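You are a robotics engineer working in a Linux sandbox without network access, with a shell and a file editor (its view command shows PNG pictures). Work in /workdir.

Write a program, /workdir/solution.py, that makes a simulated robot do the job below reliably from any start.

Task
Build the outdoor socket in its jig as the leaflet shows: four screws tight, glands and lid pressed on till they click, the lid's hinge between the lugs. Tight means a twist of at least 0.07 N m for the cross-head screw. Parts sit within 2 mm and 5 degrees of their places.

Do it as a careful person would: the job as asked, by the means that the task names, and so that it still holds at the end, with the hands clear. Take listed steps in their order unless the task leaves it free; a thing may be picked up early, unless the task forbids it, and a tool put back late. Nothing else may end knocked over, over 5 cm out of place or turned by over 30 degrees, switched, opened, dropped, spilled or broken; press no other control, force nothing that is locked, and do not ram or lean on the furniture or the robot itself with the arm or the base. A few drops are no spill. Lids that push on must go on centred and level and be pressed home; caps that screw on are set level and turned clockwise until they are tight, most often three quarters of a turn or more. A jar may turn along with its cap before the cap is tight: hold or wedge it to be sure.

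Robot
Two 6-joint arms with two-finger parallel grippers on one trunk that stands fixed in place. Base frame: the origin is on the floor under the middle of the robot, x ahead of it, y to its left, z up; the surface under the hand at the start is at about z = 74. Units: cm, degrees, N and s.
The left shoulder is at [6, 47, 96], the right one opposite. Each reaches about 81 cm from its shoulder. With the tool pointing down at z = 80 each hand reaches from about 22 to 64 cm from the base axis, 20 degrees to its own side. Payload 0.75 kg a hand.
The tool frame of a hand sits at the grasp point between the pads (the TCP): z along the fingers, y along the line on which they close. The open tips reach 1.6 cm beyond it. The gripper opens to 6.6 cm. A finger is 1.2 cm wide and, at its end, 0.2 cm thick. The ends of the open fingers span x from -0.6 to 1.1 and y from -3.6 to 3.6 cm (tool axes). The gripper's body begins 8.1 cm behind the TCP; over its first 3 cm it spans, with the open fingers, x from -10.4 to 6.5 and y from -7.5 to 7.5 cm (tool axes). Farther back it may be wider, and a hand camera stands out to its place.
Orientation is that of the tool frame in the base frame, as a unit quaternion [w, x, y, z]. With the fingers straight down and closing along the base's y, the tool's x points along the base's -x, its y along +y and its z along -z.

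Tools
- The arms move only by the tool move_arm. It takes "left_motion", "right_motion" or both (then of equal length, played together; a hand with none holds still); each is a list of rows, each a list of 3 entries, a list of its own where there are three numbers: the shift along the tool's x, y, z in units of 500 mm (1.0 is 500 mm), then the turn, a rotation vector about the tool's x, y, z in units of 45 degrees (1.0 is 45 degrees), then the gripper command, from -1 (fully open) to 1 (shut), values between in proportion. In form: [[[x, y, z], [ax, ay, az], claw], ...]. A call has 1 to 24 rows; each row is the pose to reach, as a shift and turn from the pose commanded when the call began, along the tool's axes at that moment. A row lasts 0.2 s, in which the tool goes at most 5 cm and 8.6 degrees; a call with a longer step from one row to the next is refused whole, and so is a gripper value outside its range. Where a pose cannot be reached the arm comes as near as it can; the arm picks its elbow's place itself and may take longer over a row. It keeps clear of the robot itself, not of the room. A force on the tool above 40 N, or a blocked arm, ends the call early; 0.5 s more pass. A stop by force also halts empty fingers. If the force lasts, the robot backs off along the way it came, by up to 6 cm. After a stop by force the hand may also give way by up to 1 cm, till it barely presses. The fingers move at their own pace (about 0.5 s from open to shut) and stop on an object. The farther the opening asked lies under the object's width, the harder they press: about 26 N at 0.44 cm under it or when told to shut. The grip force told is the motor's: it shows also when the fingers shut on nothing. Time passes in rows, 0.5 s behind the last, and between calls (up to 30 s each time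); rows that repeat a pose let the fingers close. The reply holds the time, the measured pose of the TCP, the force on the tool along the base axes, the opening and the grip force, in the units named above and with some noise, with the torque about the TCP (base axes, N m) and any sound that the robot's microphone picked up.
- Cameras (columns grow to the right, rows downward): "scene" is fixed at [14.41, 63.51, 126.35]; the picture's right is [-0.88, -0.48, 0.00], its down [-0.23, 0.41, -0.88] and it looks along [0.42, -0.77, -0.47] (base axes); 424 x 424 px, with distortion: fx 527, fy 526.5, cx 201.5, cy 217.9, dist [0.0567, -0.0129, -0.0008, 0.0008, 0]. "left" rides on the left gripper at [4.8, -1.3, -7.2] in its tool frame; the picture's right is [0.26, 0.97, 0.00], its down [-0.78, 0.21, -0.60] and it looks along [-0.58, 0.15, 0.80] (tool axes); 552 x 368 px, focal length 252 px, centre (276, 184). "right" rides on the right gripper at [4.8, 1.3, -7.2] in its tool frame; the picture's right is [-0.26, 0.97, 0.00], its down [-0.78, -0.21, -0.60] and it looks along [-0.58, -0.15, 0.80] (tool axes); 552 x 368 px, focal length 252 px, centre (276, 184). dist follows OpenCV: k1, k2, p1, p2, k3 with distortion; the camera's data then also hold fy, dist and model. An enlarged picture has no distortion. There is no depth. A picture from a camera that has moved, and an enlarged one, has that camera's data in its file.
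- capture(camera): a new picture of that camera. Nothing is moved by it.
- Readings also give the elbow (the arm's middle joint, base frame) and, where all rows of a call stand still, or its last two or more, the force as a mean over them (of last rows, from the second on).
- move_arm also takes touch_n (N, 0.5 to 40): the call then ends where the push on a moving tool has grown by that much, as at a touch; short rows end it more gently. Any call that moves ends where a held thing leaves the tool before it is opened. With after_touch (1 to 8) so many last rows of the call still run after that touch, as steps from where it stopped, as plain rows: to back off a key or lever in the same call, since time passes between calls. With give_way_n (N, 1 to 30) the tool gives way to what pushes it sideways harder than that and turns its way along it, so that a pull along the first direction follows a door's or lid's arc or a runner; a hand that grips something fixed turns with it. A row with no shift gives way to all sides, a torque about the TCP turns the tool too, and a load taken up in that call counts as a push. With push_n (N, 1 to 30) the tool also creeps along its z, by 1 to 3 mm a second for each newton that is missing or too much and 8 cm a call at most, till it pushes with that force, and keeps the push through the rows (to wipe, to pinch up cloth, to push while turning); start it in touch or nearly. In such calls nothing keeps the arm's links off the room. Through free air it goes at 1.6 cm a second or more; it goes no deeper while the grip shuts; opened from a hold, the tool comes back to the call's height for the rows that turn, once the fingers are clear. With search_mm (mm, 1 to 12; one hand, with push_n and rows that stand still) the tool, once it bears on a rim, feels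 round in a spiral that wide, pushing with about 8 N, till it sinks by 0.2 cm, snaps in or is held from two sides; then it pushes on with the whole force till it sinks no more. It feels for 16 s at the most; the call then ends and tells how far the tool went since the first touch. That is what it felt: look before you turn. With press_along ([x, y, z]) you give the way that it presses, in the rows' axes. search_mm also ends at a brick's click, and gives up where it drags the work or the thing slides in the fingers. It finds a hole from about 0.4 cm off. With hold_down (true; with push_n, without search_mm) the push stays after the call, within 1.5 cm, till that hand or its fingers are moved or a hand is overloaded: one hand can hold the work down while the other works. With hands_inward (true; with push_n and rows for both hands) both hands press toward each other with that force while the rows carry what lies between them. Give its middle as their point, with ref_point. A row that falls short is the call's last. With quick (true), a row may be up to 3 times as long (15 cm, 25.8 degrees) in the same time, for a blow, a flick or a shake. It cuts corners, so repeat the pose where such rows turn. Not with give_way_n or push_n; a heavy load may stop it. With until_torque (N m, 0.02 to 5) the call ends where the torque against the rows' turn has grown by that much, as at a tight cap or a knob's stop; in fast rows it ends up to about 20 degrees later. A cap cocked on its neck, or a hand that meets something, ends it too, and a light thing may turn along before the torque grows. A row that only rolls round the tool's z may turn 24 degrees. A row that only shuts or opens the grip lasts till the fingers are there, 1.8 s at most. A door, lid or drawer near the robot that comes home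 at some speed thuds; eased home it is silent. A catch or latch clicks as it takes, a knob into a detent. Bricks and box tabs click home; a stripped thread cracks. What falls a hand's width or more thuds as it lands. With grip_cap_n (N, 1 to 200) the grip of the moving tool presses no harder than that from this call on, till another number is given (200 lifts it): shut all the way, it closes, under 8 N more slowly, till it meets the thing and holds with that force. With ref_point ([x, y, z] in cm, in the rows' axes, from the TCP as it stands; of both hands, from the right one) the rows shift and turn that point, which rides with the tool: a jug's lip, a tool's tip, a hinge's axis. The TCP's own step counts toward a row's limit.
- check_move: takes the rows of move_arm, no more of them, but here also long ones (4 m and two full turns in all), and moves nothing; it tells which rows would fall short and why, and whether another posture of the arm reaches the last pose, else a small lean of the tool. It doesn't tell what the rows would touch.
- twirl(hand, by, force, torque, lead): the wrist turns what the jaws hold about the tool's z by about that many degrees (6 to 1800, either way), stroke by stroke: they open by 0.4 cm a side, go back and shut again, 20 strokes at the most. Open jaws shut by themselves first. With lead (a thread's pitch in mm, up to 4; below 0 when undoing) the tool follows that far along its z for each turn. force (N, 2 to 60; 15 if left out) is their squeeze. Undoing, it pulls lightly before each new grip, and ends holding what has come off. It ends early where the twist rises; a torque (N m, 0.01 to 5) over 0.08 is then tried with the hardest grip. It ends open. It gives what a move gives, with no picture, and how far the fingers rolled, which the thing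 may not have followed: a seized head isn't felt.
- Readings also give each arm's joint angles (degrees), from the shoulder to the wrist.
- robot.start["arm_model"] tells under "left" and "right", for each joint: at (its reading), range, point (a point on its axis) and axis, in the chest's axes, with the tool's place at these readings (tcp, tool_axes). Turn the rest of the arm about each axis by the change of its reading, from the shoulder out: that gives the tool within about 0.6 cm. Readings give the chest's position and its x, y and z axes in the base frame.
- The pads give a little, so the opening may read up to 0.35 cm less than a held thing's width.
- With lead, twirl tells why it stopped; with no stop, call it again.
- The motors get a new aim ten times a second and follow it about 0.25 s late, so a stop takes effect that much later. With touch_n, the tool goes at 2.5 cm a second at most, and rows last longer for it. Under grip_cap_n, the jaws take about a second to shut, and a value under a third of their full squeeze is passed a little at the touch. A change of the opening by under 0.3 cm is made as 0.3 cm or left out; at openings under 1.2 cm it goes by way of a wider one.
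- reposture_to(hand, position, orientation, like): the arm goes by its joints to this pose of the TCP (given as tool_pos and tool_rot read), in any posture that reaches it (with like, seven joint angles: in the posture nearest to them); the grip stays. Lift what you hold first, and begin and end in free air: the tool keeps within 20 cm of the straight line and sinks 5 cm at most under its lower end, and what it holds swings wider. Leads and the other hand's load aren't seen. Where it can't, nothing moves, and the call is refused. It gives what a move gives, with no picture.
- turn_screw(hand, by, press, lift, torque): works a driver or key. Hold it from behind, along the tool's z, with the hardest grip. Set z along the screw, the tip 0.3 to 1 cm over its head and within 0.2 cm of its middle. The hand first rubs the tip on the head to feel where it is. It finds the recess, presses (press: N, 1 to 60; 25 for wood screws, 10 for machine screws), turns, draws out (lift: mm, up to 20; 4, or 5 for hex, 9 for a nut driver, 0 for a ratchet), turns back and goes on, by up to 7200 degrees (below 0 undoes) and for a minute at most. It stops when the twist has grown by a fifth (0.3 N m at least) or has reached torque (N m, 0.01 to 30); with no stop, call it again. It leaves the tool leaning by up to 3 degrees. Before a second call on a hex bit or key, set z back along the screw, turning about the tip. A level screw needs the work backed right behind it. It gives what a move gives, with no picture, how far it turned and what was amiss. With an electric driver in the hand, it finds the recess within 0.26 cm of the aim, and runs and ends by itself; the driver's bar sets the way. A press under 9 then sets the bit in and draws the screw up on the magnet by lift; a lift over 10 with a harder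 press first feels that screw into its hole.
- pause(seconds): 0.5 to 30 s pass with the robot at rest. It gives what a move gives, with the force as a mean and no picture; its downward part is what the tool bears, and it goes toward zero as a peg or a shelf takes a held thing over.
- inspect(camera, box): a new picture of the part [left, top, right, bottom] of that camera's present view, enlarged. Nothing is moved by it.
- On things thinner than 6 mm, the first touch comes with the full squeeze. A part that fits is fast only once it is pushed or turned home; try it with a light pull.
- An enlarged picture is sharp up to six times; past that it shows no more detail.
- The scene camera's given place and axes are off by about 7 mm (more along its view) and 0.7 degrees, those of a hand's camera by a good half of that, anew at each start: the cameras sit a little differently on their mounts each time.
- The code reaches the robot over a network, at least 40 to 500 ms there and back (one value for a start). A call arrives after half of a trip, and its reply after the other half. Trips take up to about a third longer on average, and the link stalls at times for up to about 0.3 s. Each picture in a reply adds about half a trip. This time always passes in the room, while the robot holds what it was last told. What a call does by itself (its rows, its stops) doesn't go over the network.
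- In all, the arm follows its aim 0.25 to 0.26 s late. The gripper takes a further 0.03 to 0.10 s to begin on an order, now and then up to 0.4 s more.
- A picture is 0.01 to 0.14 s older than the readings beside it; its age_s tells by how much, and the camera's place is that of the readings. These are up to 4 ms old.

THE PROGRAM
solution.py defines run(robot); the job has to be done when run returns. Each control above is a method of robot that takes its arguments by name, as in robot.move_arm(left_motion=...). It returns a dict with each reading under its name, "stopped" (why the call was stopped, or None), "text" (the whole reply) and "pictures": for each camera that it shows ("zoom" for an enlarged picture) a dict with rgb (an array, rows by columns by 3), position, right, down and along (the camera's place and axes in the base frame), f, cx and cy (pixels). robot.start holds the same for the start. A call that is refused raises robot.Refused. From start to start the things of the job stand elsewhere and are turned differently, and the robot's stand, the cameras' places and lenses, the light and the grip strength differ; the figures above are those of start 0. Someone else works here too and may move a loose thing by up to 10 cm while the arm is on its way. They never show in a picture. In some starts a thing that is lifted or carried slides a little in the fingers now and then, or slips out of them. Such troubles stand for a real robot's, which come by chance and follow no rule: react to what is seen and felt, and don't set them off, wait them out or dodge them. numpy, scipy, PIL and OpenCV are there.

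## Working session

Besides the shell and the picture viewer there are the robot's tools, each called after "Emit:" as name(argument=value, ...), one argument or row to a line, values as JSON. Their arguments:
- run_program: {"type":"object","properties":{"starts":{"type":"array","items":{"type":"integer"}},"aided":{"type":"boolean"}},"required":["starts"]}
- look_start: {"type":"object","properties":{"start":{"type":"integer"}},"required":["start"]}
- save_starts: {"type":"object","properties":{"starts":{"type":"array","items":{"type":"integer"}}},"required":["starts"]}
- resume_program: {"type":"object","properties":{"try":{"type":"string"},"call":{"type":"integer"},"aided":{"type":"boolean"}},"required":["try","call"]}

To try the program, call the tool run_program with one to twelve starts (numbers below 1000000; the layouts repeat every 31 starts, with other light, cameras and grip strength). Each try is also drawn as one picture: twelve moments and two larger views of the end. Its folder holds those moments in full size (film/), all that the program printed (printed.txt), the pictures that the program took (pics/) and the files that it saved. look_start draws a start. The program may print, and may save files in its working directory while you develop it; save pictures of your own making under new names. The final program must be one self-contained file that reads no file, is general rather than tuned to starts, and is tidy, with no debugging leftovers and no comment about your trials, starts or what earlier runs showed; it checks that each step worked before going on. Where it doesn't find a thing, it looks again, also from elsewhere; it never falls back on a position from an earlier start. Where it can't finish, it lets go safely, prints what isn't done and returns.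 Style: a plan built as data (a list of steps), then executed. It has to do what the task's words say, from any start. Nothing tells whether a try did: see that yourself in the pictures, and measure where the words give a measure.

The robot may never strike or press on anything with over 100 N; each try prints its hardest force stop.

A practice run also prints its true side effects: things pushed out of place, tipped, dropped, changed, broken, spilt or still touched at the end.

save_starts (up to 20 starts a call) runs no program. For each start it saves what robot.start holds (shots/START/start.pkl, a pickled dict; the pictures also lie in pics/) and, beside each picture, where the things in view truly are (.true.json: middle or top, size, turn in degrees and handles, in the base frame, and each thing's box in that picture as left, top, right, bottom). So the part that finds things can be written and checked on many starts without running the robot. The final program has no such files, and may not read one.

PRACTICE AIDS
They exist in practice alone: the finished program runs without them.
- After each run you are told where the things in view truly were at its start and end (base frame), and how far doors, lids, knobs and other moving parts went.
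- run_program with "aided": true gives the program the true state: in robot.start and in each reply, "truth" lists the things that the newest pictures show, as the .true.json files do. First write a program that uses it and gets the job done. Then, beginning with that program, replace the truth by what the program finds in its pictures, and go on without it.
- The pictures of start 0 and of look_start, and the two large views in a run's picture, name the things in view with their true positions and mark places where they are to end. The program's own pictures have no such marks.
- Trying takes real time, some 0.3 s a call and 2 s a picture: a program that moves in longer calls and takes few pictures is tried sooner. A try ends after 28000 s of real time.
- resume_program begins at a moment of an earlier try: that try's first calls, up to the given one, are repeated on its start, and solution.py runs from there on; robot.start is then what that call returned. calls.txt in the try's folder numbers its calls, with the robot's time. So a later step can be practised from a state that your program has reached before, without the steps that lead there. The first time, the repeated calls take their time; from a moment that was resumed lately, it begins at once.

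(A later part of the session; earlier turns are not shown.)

```bash
cd /workdir; cat src/10_geom.py src/20_shape.py src/30_vision.py
```

```text
"""Builds the outdoor socket in its jig.

Lengths are in cm and angles in degrees.  Poses are 4x4 matrices.  Every part has a
frame that is parallel to the jig's once the part is in place: x toward the lugs,
y along the glands, z up.
"""
import copy
import functools
import itertools
import math

import cv2
import numpy as np
from scipy.spatial import ConvexHull, cKDTree
from scipy.spatial.transform import Rotation

inv = np.linalg.inv
norm = np.linalg.norm
X, Y, Z = np.eye(3)
TABLE = 74.0
BACK = 70.5          # the hands keep before this line, behind which the leaflet stands
CORNERS = [(-1, -1), (-1, 1), (1, 1), (1, -1)]


# ---------------------------------------------------------------- geometry

def rot(vector):
    """Rotation matrix of a rotation vector."""
    return cv2.Rodrigues(np.radians(np.asarray(vector, float)))[0]


def rotvec(R):
    return np.degrees(Rotation.from_matrix(R[:3, :3]).as_rotvec())


def pose(p=(0, 0, 0), R=None):
    T = np.eye(4)
    T[:3, 3] = p
    if R is not None:
        T[:3, :3] = R[:3, :3]
    return T


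def turned(vector):
    return pose(R=rot(vector))


def flat(x, y, z, yaw=0.0):
    return pose((x, y, z), rot(Z * yaw))


def apply(T, points):
    return np.asarray(points, float) @ T[:3, :3].T + T[:3, 3]


def unit(v):
    return v / np.maximum(norm(v, axis=-1, keepdims=True), 1e-12)


def wrap(angle, period=360.0):
    return (angle + period / 2) % period - period / 2


def yaw_of(T):
    return np.degrees(np.arctan2(T[1, 0] - T[0, 1], T[0, 0] + T[1, 1]))


def angle_between(a, b):
    return np.degrees(np.arctan2(norm(np.cross(a, b)), a @ b))


def swing(a, b):
    """The smallest rotation that takes direction a to direction b."""
    return rot(unit(np.cross(a, b)) * angle_between(a, b))


def levelled(T, z=None):
    return flat(T[0, 3], T[1, 3], T[2, 3] if z is None else z, yaw_of(T))


def twist(d):
    """Pose of a six-vector: shift, then rotation vector."""
    return pose(d[:3], rot(d[3:]))


def untwist(T):
    return np.r_[T[:3, 3], rotvec(T)]


def between(A, B, t):
    return A @ twist(untwist(inv(A) @ B) * t)


def pointing(yaw, lean):
    """Tool axes with the fingers down, leaning by `lean` toward the heading `yaw`."""
    return rot(Z * yaw) @ rot(-Y * lean) @ np.diag([-1.0, 1.0, -1.0])


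# ---------------------------------------------------------------- shapes

# Where two materials meet, the one that comes first here tells the edge's look:
# weights of log red, green and blue that give a higher sum on its side.
LOOKS = {
    'blue': (-0.7, 0.0, 0.7), 'red': (0.7, -0.7, 0.0), 'yellow': (0.3, 0.3, -0.6),
    'hole': (0.0, -0.3, -0.7), 'black': (-0.6, -0.4, 0.0), 'white': (-0.5, 0.0, 1.2),
    'bright': (0.0, 0.3, 0.7), 'slate': (-0.9, -0.2, 0.2), 'steel': (-0.7, 0.0, 1.1),
    'brown': (1.0, -3.0, 1.8), 'wood': (0.0, 0.0, 0.0), 'plain': (0.0, 0.0, 0.0),
}
MATERIAL = {name: i for i, name in enumerate(LOOKS)}
LOOK = np.array(list(LOOKS.values()), np.float32)


def ring(radius, n=32, at=(0, 0), phase=0.0):
    a = np.radians(phase + np.arange(n) * 360 / n)
    return np.c_[np.cos(a), np.sin(a)] * radius + at


def rounded(hx, hy, r=0.0, at=(0, 0), n=5):
    """Outline of a rectangle with round corners, anticlockwise."""
    out = []
    for k, (sx, sy) in enumerate([(1, 1), (-1, 1), (-1, -1), (1, -1)]):
        a = np.radians(90 * k + np.linspace(0, 90, n if r else 1))
        out.append(np.c_[sx * (hx - r) + r * np.cos(a), sy * (hy - r) + r * np.sin(a)])
    return np.vstack(out) + at


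def at_height(outline, z):
    return np.c_[outline, np.full(len(outline), z)]


def prism(outline, z0, z1):
    return np.vstack([at_height(outline, z0), at_height(outline, z1)])


def lathe(profile, n=32, at=(0, 0)):
    return np.vstack([at_height(ring(r, n, at), z) for r, z in profile])


def bevelled(hx, hy, z0, z1, r, at=(0, 0)):
    """A block with all of its edges rounded."""
    out = []
    for a in np.radians([0, 30, 60, 85]):
        cut, rise = r * (1 - np.cos(a)), r * (1 - np.sin(a))
        out.append(prism(rounded(hx - cut, hy - cut, r - cut, at, 4), z0 + rise, z1 - rise))
    return np.vstack(out)


class Solid:
    """A convex piece of a shape.  `show`: 0 only hides, 1 gives its outline, 2 creases too."""

    def __init__(self, points, material, show=2):
        hull = ConvexHull(points)
        self.points = hull.points[hull.vertices]
        self.material, self.show = MATERIAL[material], show
        eq = hull.equations
        self.planes = eq[np.unique(eq.round(5), axis=0, return_index=True)[1]]
        face, k = np.nonzero(hull.neighbors > np.arange(len(eq))[:, None])
        other = hull.neighbors[face, k]
        bend = np.sum(eq[face, :3] * eq[other, :3], 1)
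        keep = bend < 0.99999
        face, k, other = face[keep], k[keep], other[keep]
        self.a = hull.points[hull.simplices[face, (k + 1) % 3]]
        self.b = hull.points[hull.simplices[face, (k + 2) % 3]]
        self.faces = eq[face], eq[other]
        self.sharp = bend[keep] < 0.6

    def moved(self, T):
        return Solid(apply(T, self.points), list(LOOKS)[self.material], self.show)

    def edges(self, eye):
        """Ends of the edges that may show, a direction across each, and its being a crease."""
        one, two = (f[:, :3] @ eye + f[:, 3] > 0 for f in self.faces)
        crease = one & two & self.sharp & (self.show > 1)
        keep = ((one != two) | crease) & (self.show > 0)
        out = np.where(crease[:, None], self.faces[0][:, :3] - self.faces[1][:, :3],
                       self.faces[0][:, :3] + self.faces[1][:, :3])
        return self.a[keep], self.b[keep], out[keep], crease[keep]


class Mark:
    """A closed outline on a face.  With a depth it is a hole that one sees through."""

    def __init__(self, outline, z, material, frame=None, depth=0.0, inside=True):
        frame = np.eye(4) if frame is None else frame
        self.a = apply(frame, at_height(outline, z))
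        self.b = np.roll(self.a, -1, 0)
        self.up = frame[:3, 2]
        self.out = unit(np.cross(self.b - self.a, self.up))
        self.material, self.depth, self.inside = MATERIAL[material], depth, inside

    def moved(self, T):
        mark, R = copy.copy(self), T[:3, :3].T
        mark.a, mark.b, mark.up, mark.out = apply(T, self.a), apply(T, self.b), self.up @ R, self.out @ R
        return mark

    def edges(self, eye):
        """Ends of the edges, the direction away from the material, and how far each is sunk."""
        sight = unit(eye - self.a)
        rise = sight @ self.up
        far_wall = (np.sum(sight * self.out, 1) < 0) * self.depth
        keep = rise > 0.3
        if self.depth:
            centre = self.a.mean(0)
            shift = (sight / np.maximum(rise, 0.1)[:, None] - self.up) * self.depth
            moved = self.a + np.where(far_wall[:, None] > 0, shift, -shift)
            keep &= norm(moved - centre, axis=1) < norm(self.a - centre, axis=1)
        out = self.out if self.inside else -self.out
        return self.a[keep], self.b[keep], out[keep], far_wall[keep]


class Shape:
    """Convex solids and marks in one frame."""

    def __init__(self, solids, marks=()):
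        self.solids, self.marks = list(solids), list(marks)
        self.points = np.vstack([s.points for s in self.solids])
        self.low, self.high = self.points.min(0), self.points.max(0)
        self.centre = (self.low + self.high) / 2
        self.planes = np.vstack([s.planes for s in self.solids]).astype(np.float32)
        self.first = np.cumsum([0] + [len(s.planes) for s in self.solids])[:-1]
        self.materials = np.array([s.material for s in self.solids])
        for s in self.solids:
            for one, two in (s.faces, s.faces[::-1]):
                s.sharp &= self.distance((s.a + s.b) / 2 + 0.03 * one[:, :3] - 0.02 * two[:, :3]) > 0

    def cast(self, eye, rays):
        """For each ray eye + t * ray: the first t at which it hits, and the material there."""
        height = self.planes[:, :3] @ eye.astype(np.float32) + self.planes[:, 3]
        rate = self.planes[:, :3] @ rays.T.astype(np.float32)
        rate[rate == 0] = 1e-9
        t = -height[:, None] / rate
        enter = np.maximum.reduceat(np.where(rate < 0, t, -np.inf), self.first)
        leave = np.minimum.reduceat(np.where(rate > 0, t, np.inf), self.first)
        enter[(enter >= leave) | (enter < 0)] = np.inf
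        return enter.min(0), self.materials[enter.argmin(0)]

    def distance(self, points):
        """How far outside the points are (a lower bound near corners; below 0 inside)."""
        height = self.planes[:, :3] @ points.T.astype(np.float32) + self.planes[:, 3:]
        return np.maximum.reduceat(height, self.first).min(0)


# ---------------------------------------------------------------- vision

class Picture:
    """One picture, with the camera's pose as the robot reads it."""

    def __init__(self, data):
        self.rgb = data['rgb']
        self.f, self.centre = float(data['f']), np.array([data['cx'], data['cy']], float) - 0.5
        axes = np.c_[data['right'], data['down'], data['along']]
        self.T = pose(data['position'], Rotation.from_matrix(axes).as_matrix())
        self.size = np.array(self.rgb.shape[1::-1])
        self.smooth = cv2.GaussianBlur(self.rgb.astype(np.float32), (0, 0), 0.8)

    def pixels(self, points):
        """Pixels of points that are given in the camera's frame."""
        return points[..., :2] / np.maximum(points[..., 2:], 0.1) * self.f + self.centre

    def rays(self, pixels):
        d = (np.asarray(pixels, float) - self.centre) / self.f
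        return np.concatenate([d, np.ones_like(d[..., :1])], -1)

    def holds(self, pixels, margin=3):
        return np.all((pixels >= margin) & (pixels < self.size - 1 - margin), -1)

    def off_bench(self, pixels):
        """Which pixels show the room behind the bench, or its wood at so flat an angle that it glares."""
        d = unit(self.rays(pixels)) @ self.T[:3, :3].T
        far = self.T[0, 3] + d[:, 0] * (self.T[2, 3] - TABLE) / np.maximum(-d[:, 2], 0.01)
        return (d[:, 2] > -0.25) | (far > BACK)

    def colours(self, pixels):
        pixels = pixels.astype(np.float32)
        return cv2.remap(self.smooth, pixels[..., 0], pixels[..., 1], cv2.INTER_LINEAR,
                         borderMode=cv2.BORDER_REPLICATE)


def cast(scene, rays):
    """Depth, material and number of the shape that each ray of the camera meets."""
    depth = np.full(len(rays), np.inf)
    material = np.full(len(rays), MATERIAL['wood'])
    owner = np.full(len(rays), -1)
    for i, (shape, T) in enumerate(scene):
        back = inv(T)
        d, m = shape.cast(back[:3, 3], rays @ back[:3, :3].T)
        near = d < depth
        depth[near], material[near], owner[near] = d[near], m[near], i
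    return depth, material, owner


def along_edges(pic, T, a, b, spacing):
    """Evenly spaced points on the segments a-b, and the segment that each lies on."""
    length = norm(pic.pixels(apply(T, a)) - pic.pixels(apply(T, b)), axis=1)
    length = np.minimum(length, 1500) * (np.minimum(apply(T, a)[:, 2], apply(T, b)[:, 2]) > 1)
    ends = np.cumsum(length)
    s = np.arange(spacing / 2, ends[-1] if len(ends) else 0, spacing)
    i = np.searchsorted(ends, s)
    return b[i] + (a[i] - b[i]) * ((ends[i] - s) / length[i])[:, None], i


class Outline:
    """The edges that a shape at pose T (camera frame) shows among other shapes."""

    def __init__(self, pic, shape, T, others=(), spacing=4.0):
        eye = inv(T)[:3, 3]
        rows = [np.zeros((0, 14))]
        for piece in shape.solids + shape.marks:
            a, b, out, extra = piece.edges(eye)
            if len(a):
                sunk = extra[:, None] * piece.up if isinstance(piece, Mark) else np.zeros_like(a)
                kind = np.full(len(a), 2) if isinstance(piece, Mark) else extra
                rows.append(np.c_[a, b, out, sunk, kind, np.full(len(a), piece.material)])
        rows = np.vstack(rows)
        top, i = along_edges(pic, T, rows[:, 0:3], rows[:, 3:6], spacing)
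        seen = pic.holds(pic.pixels(apply(T, top)))
        top, rows = top[seen], rows[i[seen]]
        self.P, self.D = top - rows[:, 9:12], unit(rows[:, 3:6] - rows[:, 0:3])
        kind, material = rows[:, 12].astype(int), rows[:, 13].astype(int)
        u, n = self.project(pic, T)
        outward = pic.pixels(apply(T, self.P + 0.01 * rows[:, 6:9])) - u
        self.D[np.sum(outward * n, 1) < 0] *= -1
        n = self.project(pic, T)[1]
        C = apply(T, top)
        u, z, count = pic.pixels(C), C[:, 2], len(C)
        scene = [(shape, T)] + list(others)
        depth, met, owner = cast(scene, pic.rays(np.vstack([u - 1.2 * n, u + 1.2 * n])))
        d_in, d_out, m_in, m_out = depth[:count], depth[count:], met[:count], met[count:]
        slack = 0.03 + 5 * z / pic.f
        grazed = (owner[:count] == 0) & (kind == 0) & (m_in == material)
        free = np.minimum(d_in + 3 * grazed, d_out) > z - slack
        own = (d_in < z + 6 * slack) & (owner[:count] == 0)
        m_in = np.where(kind == 2, material, m_in)
        differs = (m_in != m_out) | (kind == 2)
        mine = (m_in <= m_out) | (kind == 2)
        known = differs & ~(np.isinf(d_out) & pic.off_bench(u) & (kind != 2))
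        self.look = np.where(mine[:, None], LOOK[m_in], -LOOK[m_out]) * known[:, None]
        keep = free & ((kind == 2) | own & (differs | (kind == 1) | (d_out > z + 0.25 + slack)))
        dark = (MATERIAL['black'], MATERIAL['slate'])
        keep &= ~(np.isin(m_in, dark) & np.isin(m_out, dark) & (kind != 2))
        keep &= ~((kind == 1) & (m_in != material))
        if others:
            wide = cast(others, pic.rays(np.vstack([u - 5 * n, u + 5 * n])))[0].reshape(2, -1)
            keep &= wide.min(0) > z - 0.6
        self.P, self.D, self.look = self.P[keep], self.D[keep], self.look[keep]
        self.signed = self.look.any(1)

    def project(self, pic, T):
        """Pixels of the points, and the edges' outward normals there."""
        u = pic.pixels(apply(T, self.P))
        t = unit(pic.pixels(apply(T, self.P + 0.01 * self.D)) - u)
        return u, np.c_[t[:, 1], -t[:, 0]]

    def slopes(self, pic, T, pivot):
        """How far each point moves along its normal per cm and per degree about the pivot."""
        u, n = self.project(pic, T)
        C = apply(T, self.P)
        g = np.c_[n, -np.sum(n * C[:, :2], 1) / C[:, 2]] * (pic.f / C[:, 2:])
        g = g @ T[:3, :3]
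        return np.c_[g, np.radians(np.cross(self.P - pivot, g))]

    def search(self, pic, T, reach):
        """Edges of the picture across each point: their offsets and how well they suit."""
        u, n = self.project(pic, T)
        s = np.arange(-reach - 3, reach + 4)
        t = np.c_[-n[:, 1], n[:, 0]]
        line = u[:, None] + s[:, None] * n[:, None]
        c = sum(pic.colours(line + k * t[:, None]) for k in (-1.5, 0, 1.5)) / 3
        step = np.log(c[:, :-4] + 10) - np.log(c[:, 4:] + 10)
        slope = c[:, 1:-3] - c[:, 3:-1]
        plain = np.where(self.signed[:, None], 0.25, 0.6) * norm(step, axis=2) / 1.7
        suits = np.einsum('nsk,nk->ns', step, self.look)
        suits = np.where(self.signed[:, None], np.maximum(suits, plain * 0.6), plain)
        g = norm(slope, axis=2)
        left, mid, right = g[:, :-2], g[:, 1:-1], g[:, 2:]
        peak = (mid >= left) & (mid > right)
        offset = s[3:-3] + np.where(peak, 0.5 * (left - right) / np.minimum(left - 2 * mid + right, -1e-6), 0)
        suits = suits[:, 1:-1] ** 2
        return u, n, offset, peak * suits / (suits + 0.15 ** 2) * pic.holds(line[:, 3:-3], 1)


class Fit:
    """A pose in the camera's frame, with the share of the outline that the picture bears out."""

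    def __init__(self, T, score=0.0, count=0, info=None, evidence=-np.inf):
        self.T, self.score, self.count, self.shown, self.evidence = T, score, count, 1.0, evidence
        self.info = np.zeros((6, 6)) if info is None else info


def spread(across, up, tilt, yaw):
    """Prior weights for a pose that is known to so many cm and degrees in its own axes."""
    return np.diag(1 / np.array([across, across, up, tilt, tilt, yaw], float) ** 2)


def refine(pic, shape, T, others=(), prior=None, mean=None, widths=(5, 2.5, 1.2, 0.8), spacing=4.0):
    """Moves a pose till the shape's outline lies on the picture's edges."""
    prior = spread(1, 1, 5, 8) if prior is None else prior
    mean = T if mean is None else mean
    fit = Fit(T)
    blur = np.hypot(0.4, 0.008 * pic.f / max(apply(T, shape.centre)[2], 3))
    for width in widths:
        outline = Outline(pic, shape, T, others, spacing)
        if len(outline.P) < 8:
            return Fit(T)
        trust = 60 / (60 + len(outline.P) * spacing / 4) / (blur + 0.3 * width) ** 2
        for _ in range(2):
            _, _, offset, weight = outline.search(pic, T, int(2.5 * width + 2))
            J = outline.slopes(pic, T, np.zeros(3))
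            away, d = untwist(inv(mean) @ T), np.zeros(6)
            for _ in range(6):
                near = weight * np.exp(-0.5 * ((offset - (J @ d)[:, None]) / width) ** 2)
                total = near.sum(1)
                w = trust * total / (total + 0.25)
                aim = np.sum(near * offset, 1) / np.maximum(total, 1e-9)
                info = (J.T * w) @ J
                d = np.linalg.solve(info + prior, (J.T * w) @ aim - prior @ away)
            T = T @ twist(d)
        share, borne = np.where(outline.signed, 1.0, 0.3), np.minimum(near.max(1) * 1.3, 1)
        fit = Fit(T, float(borne @ share / share.sum()), len(J), info, np.sum(borne - 0.35))
    return fit


def sweep(pic, shape, guesses, reach, others=(), grain=2.0, keep=1):
    """Slides each guessed pose across the picture, shrunk by `grain`, by up to `reach` pixels.

    Gives the best ones, each as it looks there and as it was turned in the guess.
    """
    small = cv2.resize(pic.smooth, None, fx=1 / grain, fy=1 / grain, interpolation=cv2.INTER_AREA)
    small = cv2.GaussianBlur(np.log(small + 10), (0, 0), 0.8)
    gx, gy = (cv2.Sobel(small, cv2.CV_32F, *d) / 3 for d in ((1, 0), (0, 1)))
    k = int(np.ceil(reach / grain))
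    maps, found = {}, []

    def response(look, sector):
        if (look, sector) not in maps:
            a = sector * np.pi / 8
            g = -(gx * np.cos(a) + gy * np.sin(a)), gx * np.sin(a) - gy * np.cos(a)
            across, along = (v @ np.float32(look) if any(look) else norm(v, axis=2) * 0.35 for v in g)
            v = np.maximum(across - 0.8 * np.abs(along), 0) ** 2
            maps[look, sector] = np.pad(v / (v + 0.12 ** 2), k + 1)
        return maps[look, sector]

    for T in guesses:
        outline = Outline(pic, shape, T, others, 3.0 * grain)
        if len(outline.P) < 8:
            continue
        u, n = outline.project(pic, T)
        u = np.clip((u + 0.5) / grain, 0, np.array(small.shape[1::-1]) - 1).astype(int) + 1
        sectors = np.round(np.arctan2(n[:, 1], n[:, 0]) * 8 / np.pi).astype(int) % 16
        share = np.where(outline.signed, 1.0, 0.3)
        total = np.zeros((2 * k + 1, 2 * k + 1), np.float32)
        for (i, j), look, sector, w in zip(u, outline.look.tolist(), sectors, share):
            total += w * response(tuple(look), sector)[j:j + 2 * k + 1, i:i + 2 * k + 1]
        j, i = np.unravel_index(total.argmax(), total.shape)
        centre = apply(T, shape.centre)
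        ray = pic.rays(pic.pixels(centre) + np.array([i - k, j - k]) * grain)
        slid = pose(R=swing(centre, ray)) @ T
        found.append((total[j, i] / (share.sum() + 5), slid, pose(slid[:3, 3], T)))
    return [f[1:] for f in sorted(found, key=lambda f: -f[0])[:keep]]
```

```bash
cd /workdir; cat src/40_parts.py src/50_arm.py
```

```text
# ---------------------------------------------------------------- the things

HOLE = 2.29          # the screw holes lie this far off both axes
BOX_HEIGHT = 5.0
GLAND_HEIGHT = 1.92  # of the gland holes' middle in the box
PLATE = 75.4         # height of the jig's plate
GLAND_PLACES = [(2.05, y, 0) for y in (-3.5, 3.72)]                  # on the stand
SCREW_PLACES = [(-2.19, y, 0.9) for y in (5.5, 1.9, -1.7, -5.3)]


def make_jig():
    inner, outer, leg, top = 3.075, 3.83, 1.905, 5.61
    solids = [Solid(bevelled(6.16, 6.16, TABLE - PLATE - 0.1, 0, 0.15), 'slate', 1)]
    section = [(inner, 0), (outer, 0), (outer, top), (inner + 0.24, top), (inner, top - 0.52)]
    for sx, sy in CORNERS:
        bolt = lathe([(0.465, 0), (0.38, 0.09), (0.14, 0.15)], 16, (sx * 5.14, sy * 5.14))
        wall = np.array([(a, b, z) for a, z in section for b in (leg, a)])
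        solids += [Solid(bolt, 'bright', 1), Solid(wall * (sx, sy, 1), 'steel'),
                   Solid(wall[:, [1, 0, 2]] * (sx, sy, 1), 'steel')]
    return Shape(solids)


def make_box():
    inner, outline = 2.705, rounded(3, 3, 0.55)
    solids, marks, mouth = [Solid(prism(outline, 0, 0.3), 'white', 1)], [], []
    wall = np.vstack([outline[outline[:, 0] >= np.abs(outline[:, 1]) - 1e-6], [(inner, inner), (inner, -inner)]])
    arc = ring(0.44, 16, (HOLE, HOLE))[12:7:-1]
    boss = np.vstack([[(inner, HOLE - 0.44)], arc, [(HOLE - 0.44, inner)]])
    for k in range(4):
        F = turned(Z * 90 * k)
        solids.append(Solid(apply(F, prism(wall, 0, BOX_HEIGHT)), 'white', 1))
        solids.append(Solid(apply(F, prism(np.vstack([boss, [(inner, inner)]]), 0, BOX_HEIGHT)), 'white', 0))
        marks.append(Mark(ring(0.2, 16, (HOLE, HOLE)), BOX_HEIGHT, 'hole', F))
        mouth.append(boss @ F[:2, :2].T)
    marks += [Mark(np.vstack(mouth), BOX_HEIGHT, 'hole'), Mark(rounded(1.78, 0.88), 0.56, 'plain')]
    for side in (-1, 1):
        F = pose(Z * GLAND_HEIGHT, rot(X * 90 * side))
        marks += [Mark(ring(0.97, 24), 3, 'plain', F), Mark(ring(0.97, 24), -inner, 'plain', F)]
    return Shape(solids, marks)


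def make_strip():
    marks = [Mark(ring(0.25, 16, (1.11 * i, 0.41 * j)), 1.4, 'hole') for i in (-1, 0, 1) for j in (-1, 1)]
    marks += [Mark(ring(0.22, 16, (1.11 * i, 0)), 0.8, 'hole', pose(Z * 0.56, rot(X * 90 * j)))
              for i in (-1, 0, 1) for j in (-1, 1)]
    return Shape([Solid(bevelled(1.7, 0.8, 0, 1.4, 0.12), 'white', 1)], marks)


def make_gasket():
    holes = [ring(2.6, 48)] + [ring(0.287, 16, (HOLE * sx, HOLE * sy)) for sx, sy in CORNERS]
    return Shape([Solid(prism(rounded(3, 3, 0.59), 0, 0.2), 'black', 1)],
                 [Mark(h, 0.2, 'black', depth=0.2, inside=False) for h in holes])


def make_insert():
    """Its origin lies on the underside of the flange."""
    solids = [Solid(prism(rounded(3, 3, 0.6), 0, 0.4), 'blue'), Solid(lathe([(2.31, 0.4), (2.31, 1.11)], 48), 'blue'),
              Solid(lathe([(2.0, -2.9), (2.0, 0)], 12), 'black', 0)]
    solids += [Solid(bevelled(0.4, 0.16, 0.3, 1.5, 0.1, (2.8, 1.2 * s)), 'blue', 1) for s in (-1, 1)]
    return Shape(solids, [Mark(ring(0.227, 16, (HOLE * sx, HOLE * sy)), 0.4, 'blue', inside=False) for sx, sy in CORNERS])


def make_lid():
    return Shape([Solid(lathe([(2.65, 0), (2.65, 0.8), (2.605, 0.905), (2.5, 0.95)], 48), 'blue', 1),
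                  Solid(bevelled(0.42, 0.91, 0.37, 1.15, 0.12, (2.72, 0)), 'blue', 1),
                  Solid(bevelled(0.6, 0.87, 0.3, 0.74, 0.05, (-2.58, 0)), 'blue', 1)])


def make_gland():
    """Its origin lies on its shoulder; the thread points down."""
    flange = np.vstack([ring(1.18, 6, phase=a) for a in (-9, 9)])
    return Shape([Solid(lathe([(1.115, 0.44), (1.115, 0.85), (0.93, 1.145), (0.58, 1.345), (0.41, 1.4)]), 'white', 1),
                  Solid(prism(flange, 0, 0.44), 'white', 1), Solid(lathe([(0.95, -0.9), (0.95, 0)], 24), 'white', 1)],
                 [Mark(ring(0.32, 20), 1.4, 'plain', depth=depth) for depth in (0, 2.3)])


def make_screw():
    """Its origin lies on top of its head."""
    return Shape([Solid(lathe([(0.45, -0.3), (0.45, -0.08), (0.38, 0)], 24), 'bright', 1),
                  Solid(lathe([(0.2, -2.0), (0.2, -0.3)], 12), 'bright', 0)])


def make_driver():
    """Its origin is the tip of its bit."""
    solids = [Solid(bevelled(2.08, 2.1, 11.37, 22, 0.75), 'blue', 1),
              Solid(lathe([(0.7, 8.6), (1.37, 9.68), (1.37, 11.4)], 24), 'black', 1),
              Solid(prism(rounded(1.53, 0.37, 0, (-1.53, 0)), 10.2, 11.0), 'red', 1),
              Solid(lathe([(0.05, 0), (0.3, 0.8), (0.3, 8.6)], 12), 'steel', 0)]
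    return Shape(solids, [Mark(rounded(1.5, 3.09), 2.1, 'black', pose(Z * 15.9, rot(X * 90 * s))) for s in (-1, 1)])


def make_block():
    """The tool block with the hand driver in it, about the hole for the electric one."""
    handle = lathe([(1.0, 2.9), (1.48, 8.7), (1.5, 11.3), (1.1, 12.6)], 24, (0, -8.15))
    return Shape([Solid(prism(rounded(3.5, 9.5, 0, (0, -4.2)), -7, 0), 'wood', 0), Solid(handle, 'yellow', 1)],
                 [Mark(ring(0.55, 24), 0, 'hole')])


@functools.lru_cache(maxsize=8)
def make_fingers(opening):
    """The fingers in the tool's frame.  Only their straight front part gives an outline."""
    solids = []
    for s in (-1, 1):
        def section(back):
            return [(x, s * (opening / 2 + y), 1.6 - back) for x in (-0.11 - 0.36 * back, 0.86 + 0.205 * back)
                    for y in (0.1 * back, 0.23 + 0.432 * back)]
        root = [(x, s * (opening / 2 + y), z) for x, z in ((-2.7, -4.3), (2.9, -3.7), (2.9, -4.8), (2.1, -6.8), (-2.1, -6.8))
                for y in (0.6, 2.7)]
        solids += [Solid(section(0) + section(3.6), 'black', 1), Solid(section(3.5) + root, 'black', 0)]
    return Shape(solids)


JIG, BOX, STRIP, GASKET, INSERT, LID = make_jig(), make_box(), make_strip(), make_gasket(), make_insert(), make_lid()
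GLAND, SCREW, DRIVER, BLOCK = make_gland(), make_screw(), make_driver(), make_block()
STAND = Shape([Solid(prism(rounded(4.5, 8.5), -1.3, 0), 'brown', 1)])
REST = Shape([Solid(prism(rounded(4, 2), -1.3, -1.0), 'wood', 0)] +
             [Solid(prism(rounded(0.4, 1.9, 0, (x, 0)), -1.0, 0), 'wood', 0) for x in (-2.7, 2.7)])

# ---------------------------------------------------------------- the arms

class Trouble(Exception):
    """A step did not go as it should."""


class Slipped(Trouble):
    """What the hand held has left it."""


OPEN = 6.6
TIP = np.array([0.375, 0, 1.6])          # between the fingers' ends, in the tool's frame
TOOL_AXES = np.array([[0.0, 0, 1], [0, 1, 0], [-1, 0, 0]])
# Joints: heading, upper arm's pitch, elbow's bend, forearm's roll, wrist's pitch, wrist's roll.
JOINT_LOW = np.array([-170, -175, 12, -175, -100, -175.0])
JOINT_HIGH = np.array([170, -9.5, 140, 175, 121, 175.0])
EASY = np.array([0, -60, 60, 0, 60, 0.0])
FRICTION = np.array([0.35, 0.72, 0.5, 0.15, 0.2, 0.25])      # half of each joint's dead band
SAG = np.array([0, 0.65, -0.25, 0, 0.35, 0])                 # where each rests, from its aim
STIFFNESS = np.array([125.0, 440, 390, 100, 200, 60])        # N cm per degree


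def about(axis, angle):
    c, s = math.cos(math.radians(angle)), math.sin(math.radians(angle))
    return np.array([[[1, 0, 0], [0, c, -s], [0, s, c]], [[c, 0, s], [0, 1, 0], [-s, 0, c]],
                     [[c, -s, 0], [s, c, 0], [0, 0, 1]]][axis])


class Arm:
    """One arm, steered by its joints so that their friction and softness can be made up for.

    The hand truly lies a little off the pose that the motors read: `shift` and `tilt` hold the
    difference, as last seen through its camera.
    """

    def __init__(self, robot, side):
        self.robot, self.side = robot, side
        self.sign = 1 if side == 'right' else -1
        model = robot.start['arm_model'][side]
        points = np.array(model['point'])
        self.shoulder = points[1] + robot.start['chest position']
        self.upper, self.fore = norm(points[3] - points[1]), norm(points[5] - points[3])
        self.hand = norm(model['tcp'] - points[5])
        self.shift, self.tilt = np.zeros(3), np.eye(3)
        self.lens = self.camera = None
        self.held = self.grip = self.grasped = None
        self.heard = ''
        self.read(robot.start)
        self.aim, self.claw = self.q.copy(), -1.0
        self.sag, self.way = SAG.copy(), np.zeros(6)
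        self.sighted = self.q + 100

    # ---- kinematics

    def read(self, reply):
        w, x, y, z = reply[self.side + '_tool_rot']
        self.reading = pose(reply[self.side + '_tool_pos'], Rotation.from_quat([x, y, z, w]).as_matrix())
        wrist = np.array(reply[self.side + '_joint angles'][4:]) * (self.sign, 1, self.sign)
        self.q = min(self.postures(self.reading), key=lambda q: np.abs(wrap(q[3:] - wrist)).sum())
        self.width = reply[self.side + '_grip_width']
        self.force = np.array(reply.get(self.side + '_mean force', reply[self.side + '_wrist_force']))

    def true(self, reading):
        return pose(reading[:3, 3] + self.shift, self.tilt @ reading[:3, :3])

    @property
    def T(self):
        return self.true(self.reading)

    def links(self, q):
        """The tool's pose as it would be read, and a point on each joint's axis with the axis."""
        base = about(2, q[0])
        elbow = self.shoulder + base @ about(1, q[1])[:, 0] * self.upper
        fore = base @ about(1, q[1] + q[2])
        wrist = elbow + fore[:, 0] * self.fore
        rolled = fore @ about(0, q[3])
        hand = rolled @ about(1, q[4]) @ about(0, q[5])
        points = np.array([self.shoulder, self.shoulder, elbow, wrist, wrist, wrist])
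        axes = np.array([Z, base[:, 1], base[:, 1], fore[:, 0], rolled[:, 1], hand[:, 0]])
        return pose(wrist + hand[:, 0] * self.hand, hand @ TOOL_AXES), points, axes

    def tool(self, q):
        return self.true(self.links(q)[0])

    def postures(self, reading):
        """The two sets of joint angles that give a reading, whether the joints allow them or not."""
        x, y, z = reading[:3, 3] - reading[:3, 2] * self.hand - self.shoulder
        c = (x * x + y * y + z * z - self.upper ** 2 - self.fore ** 2) / (2 * self.upper * self.fore)
        bend = math.acos(min(max(c, -1), 1))
        pitch = -math.atan2(z, math.hypot(x, y)) - math.atan2(
            self.fore * math.sin(bend), self.upper + self.fore * math.cos(bend))
        arm = [math.degrees(a) for a in (math.atan2(y, x), pitch, bend)]
        W = (about(2, arm[0]) @ about(1, arm[1] + arm[2])).T @ reading[:3, :3] @ TOOL_AXES.T
        a, b, c = np.degrees([math.atan2(W[1, 0], -W[2, 0]), math.acos(min(max(W[0, 0], -1), 1)),
                              math.atan2(W[0, 1], W[0, 2])])
        return np.array([arm + [a, b, c], arm + [wrap(a + 180), -b, wrap(c + 180)]])

    def solve(self, T, near=EASY, spare=0.0):
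        """Joint angles for a tool pose, the wrist as near to `near` as may be; None if there are none."""
        both = self.postures(pose(T[:3, 3] - self.shift, self.tilt.T @ T[:3, :3]))
        spare = spare * np.array([1, 1, 2, 2, 1, 2])
        both = both[np.all((both > JOINT_LOW + spare) & (both < JOINT_HIGH - spare), 1)]
        return min(both, key=lambda q: np.abs(q - near)[3:] @ (1, 1, 0.3), default=None)

    def line(self, T, step=1.0, q=None):
        """Joint angles along the straight way to a pose."""
        path = [self.q if q is None else q]
        start = self.tool(path[0])
        d = untwist(inv(start) @ T)
        count = int(np.ceil(max(norm(d[:3]) / step, norm(d[3:]) / (3 * step), 1e-3)))
        for k in range(1, count + 1):
            path.append(self.solve(start @ twist(d * k / count), path[-1]))
            if path[-1] is None or np.abs(path[-1] - path[-2]).max() > 40:
                raise Trouble('the %s arm cannot go straight to where it should' % self.side)
        return path[1:]

    def give(self, q, force, point):
        """How far the joints yield to a force that the tool exerts at a point of its frame."""
        T, points, axes = self.links(q)
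        return np.sum(axes * np.cross(apply(T, point) - points, force), 1) / STIFFNESS

    @staticmethod
    def apart(a, b):
        return np.abs(a - b) @ (1, 1, 0.6, 0.3, 0.3, 0.2)

    def doubt(self):
        """By how many cm and degrees the hand's pose may be off, from how it has moved since it was corrected."""
        moved = self.apart(self.q, self.sighted)
        return min(0.05 + 0.015 * moved, 1.0), min(0.3 + 0.03 * moved, 3.0)

    def off(self, T, point=TIP):
        """From where a point of the tool would be at pose T to where it is."""
        return apply(self.T, point) - apply(T, point)

    # ---- moves

    def rows(self, aims):
        start = inv(self.links(self.aim)[0])
        steps = [untwist(start @ self.links(q)[0]) for q in aims]
        for last, d in zip(steps, steps[1:]):
            d[3:] = min(d[3:], d[3:] - 360 * unit(d[3:]), key=lambda turn: norm(turn - last[3:]))
        return {self.side + '_motion': [[(d[:3] / 50).tolist(), (d[3:] / 45).tolist(), float(self.claw)]
                                        for d in steps]}

    def allowed(self, aims):
        """Whether the robot lets the arm through these joint angles."""
        return 'short' not in self.robot.check_move(**self.rows(aims))['text']

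    def send(self, aims, rest=1, **options):
        """Has the motors run through these joint angles.  Tells why they stopped early, if so."""
        path = [self.aim]
        for q in aims:
            for pieces in itertools.count(1):
                piece = [path[-1] + (q - path[-1]) * k / pieces for k in range(pieces + 1)]
                tools = [self.links(p)[0] for p in piece]
                steps = np.array([untwist(inv(a) @ b) for a, b in zip(tools, tools[1:])])
                if norm(steps[:, :3], axis=1).max() < 4.5 and norm(steps[:, 3:], axis=1).max() < 8:
                    break
            path += piece[1:]
        path = path[1:] + path[-1:] * rest
        for part in np.array_split(path, (len(path) + 23) // 24):
            reply = self.robot.move_arm(**self.rows(part), **options)
            self.read(reply)
            self.aim = part[-1].copy()
            self.heard += reply['text']
            if reply['stopped']:
                self.aim = self.q.copy()
            if self.held and self.width < max(self.grasped - 0.6, self.grasped / 2):
                lost, self.held = self.held, None
                lost.T = None
                raise Slipped('the %s slipped out of the fingers' % lost.name)
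            if reply['stopped']:
                return reply['stopped']
            if 'out of reach' in reply['text']:
                self.reset()
                raise Trouble('the %s arm fell short of a pose' % self.side)
        return None

    def reset(self):
        """Makes the pose that is commanded the one that is read."""
        x, y, z, w = Rotation.from_matrix(self.reading[:3, :3]).as_quat()
        self.aim = self.q.copy()
        self.read(self.robot.reposture_to(hand=self.side, position=self.reading[:3, 3].tolist(),
                                          orientation=[w, x, y, z]))

    def follow(self, path, learn=0.6, rest=1, **options):
        """Runs the joints along a path, each aimed ahead by its friction and its sag."""
        start, last, aims = self.q, self.q, []
        way = np.where(np.abs(path[-1] - start) > 0.05, np.sign(path[-1] - start), 0)
        for k, q in enumerate(path):
            moving = np.abs(q - last) > 0.25
            way = np.where(moving, np.sign(q - last), way)
            last = np.where(moving, q, last)
            aims += [p + way * FRICTION - self.sag for p in ([start, q] if k == 0 else [q])]
        stopped = self.send(aims, rest, **options)
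        if not stopped:
            moved = np.abs(np.array(path) - start).max(0) > 0.3
            self.sag += learn * np.clip(self.q - path[-1], -1.5, 1.5) * moved
        self.way = way
        return stopped

    def go(self, T, step=1.0, **options):
        return self.follow(self.line(T, step), **options)

    def settle(self, T, way=-Z, point=TIP, within=0.08, depth=0.2, tries=6):
        """Comes to rest at T with every joint last turned as it will turn when going on along `way`.

        Tells whether a point of the tool got to `within` of its place across that way, and to `depth` along it.
        """
        q = self.line(T)[-1]
        back = self.line(pose(-way * 0.7) @ T, q=q)[-1] - q
        back = np.where(back < 0, -1, 1) * np.maximum(np.abs(back), 0.4)
        for _ in range(tries):
            lead = self.line(self.tool(q + back))
            stopped = self.follow(lead + [q + back * k for k in (1, 0.65, 0.35, 0.15, 0)], learn=0.7, rest=2)
            if stopped:
                raise Trouble('the %s arm was stopped: %s' % (self.side, stopped))
            if self.near(T, way, point, within, depth):
                return True
        return False

    def near(self, T, way, point, within, depth):
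        off = self.off(T, point)
        return norm(np.cross(off, way)) < within and abs(off @ way) < depth

    def feel(self, T, way, beyond, point=TIP, force=3.0, step=0.2):
        """Goes on along `way` to T and `beyond`, in steps, till it meets that force.  Gives how far short of T it is."""
        short, free = -self.off(T, point) @ way, self.force
        for left in np.arange(short - step, -beyond - step, -step):
            q = self.line(pose(-way * left) @ T)[-1]
            self.way = np.where(np.abs(q - self.q) > 0.5, np.sign(q - self.q), self.way)
            stopped = self.send([q + self.way * FRICTION - self.sag], rest=2)
            short = -self.off(T, point) @ way
            print('   feel left %.2f short %.2f' % (left, short), self.off(T, point).round(2), (self.force - free).round(1))  # DEV
            if stopped or (free - self.force) @ way > force or short - left > 0.6 + force / 12:
                break
        return short

    def push(self, forces, point=TIP, T=None, rest=3):
        """Exerts these forces in turn at a point of the tool, which stays at T or where it is."""
        q = self.q if T is None else self.line(T)[-1]
        loads = [self.give(q, force, point) for force in forces]
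        return self.send([q - self.sag + d + np.clip(2 * d, -0.7 * FRICTION, 0.7 * FRICTION) for d in loads], rest)

    def jaws(self, opening, squeeze=200):
        """Sets the opening; 0 shuts the fingers with at most that force."""
        self.claw = float(np.clip(1 - 2 * opening / OPEN, -1, 1))
        for _ in range(4):
            before = self.width
            self.send([self.aim], rest=4, grip_cap_n=squeeze)
            if abs(self.width - opening) < 0.15 or abs(self.width - before) < 0.05:
                break
```

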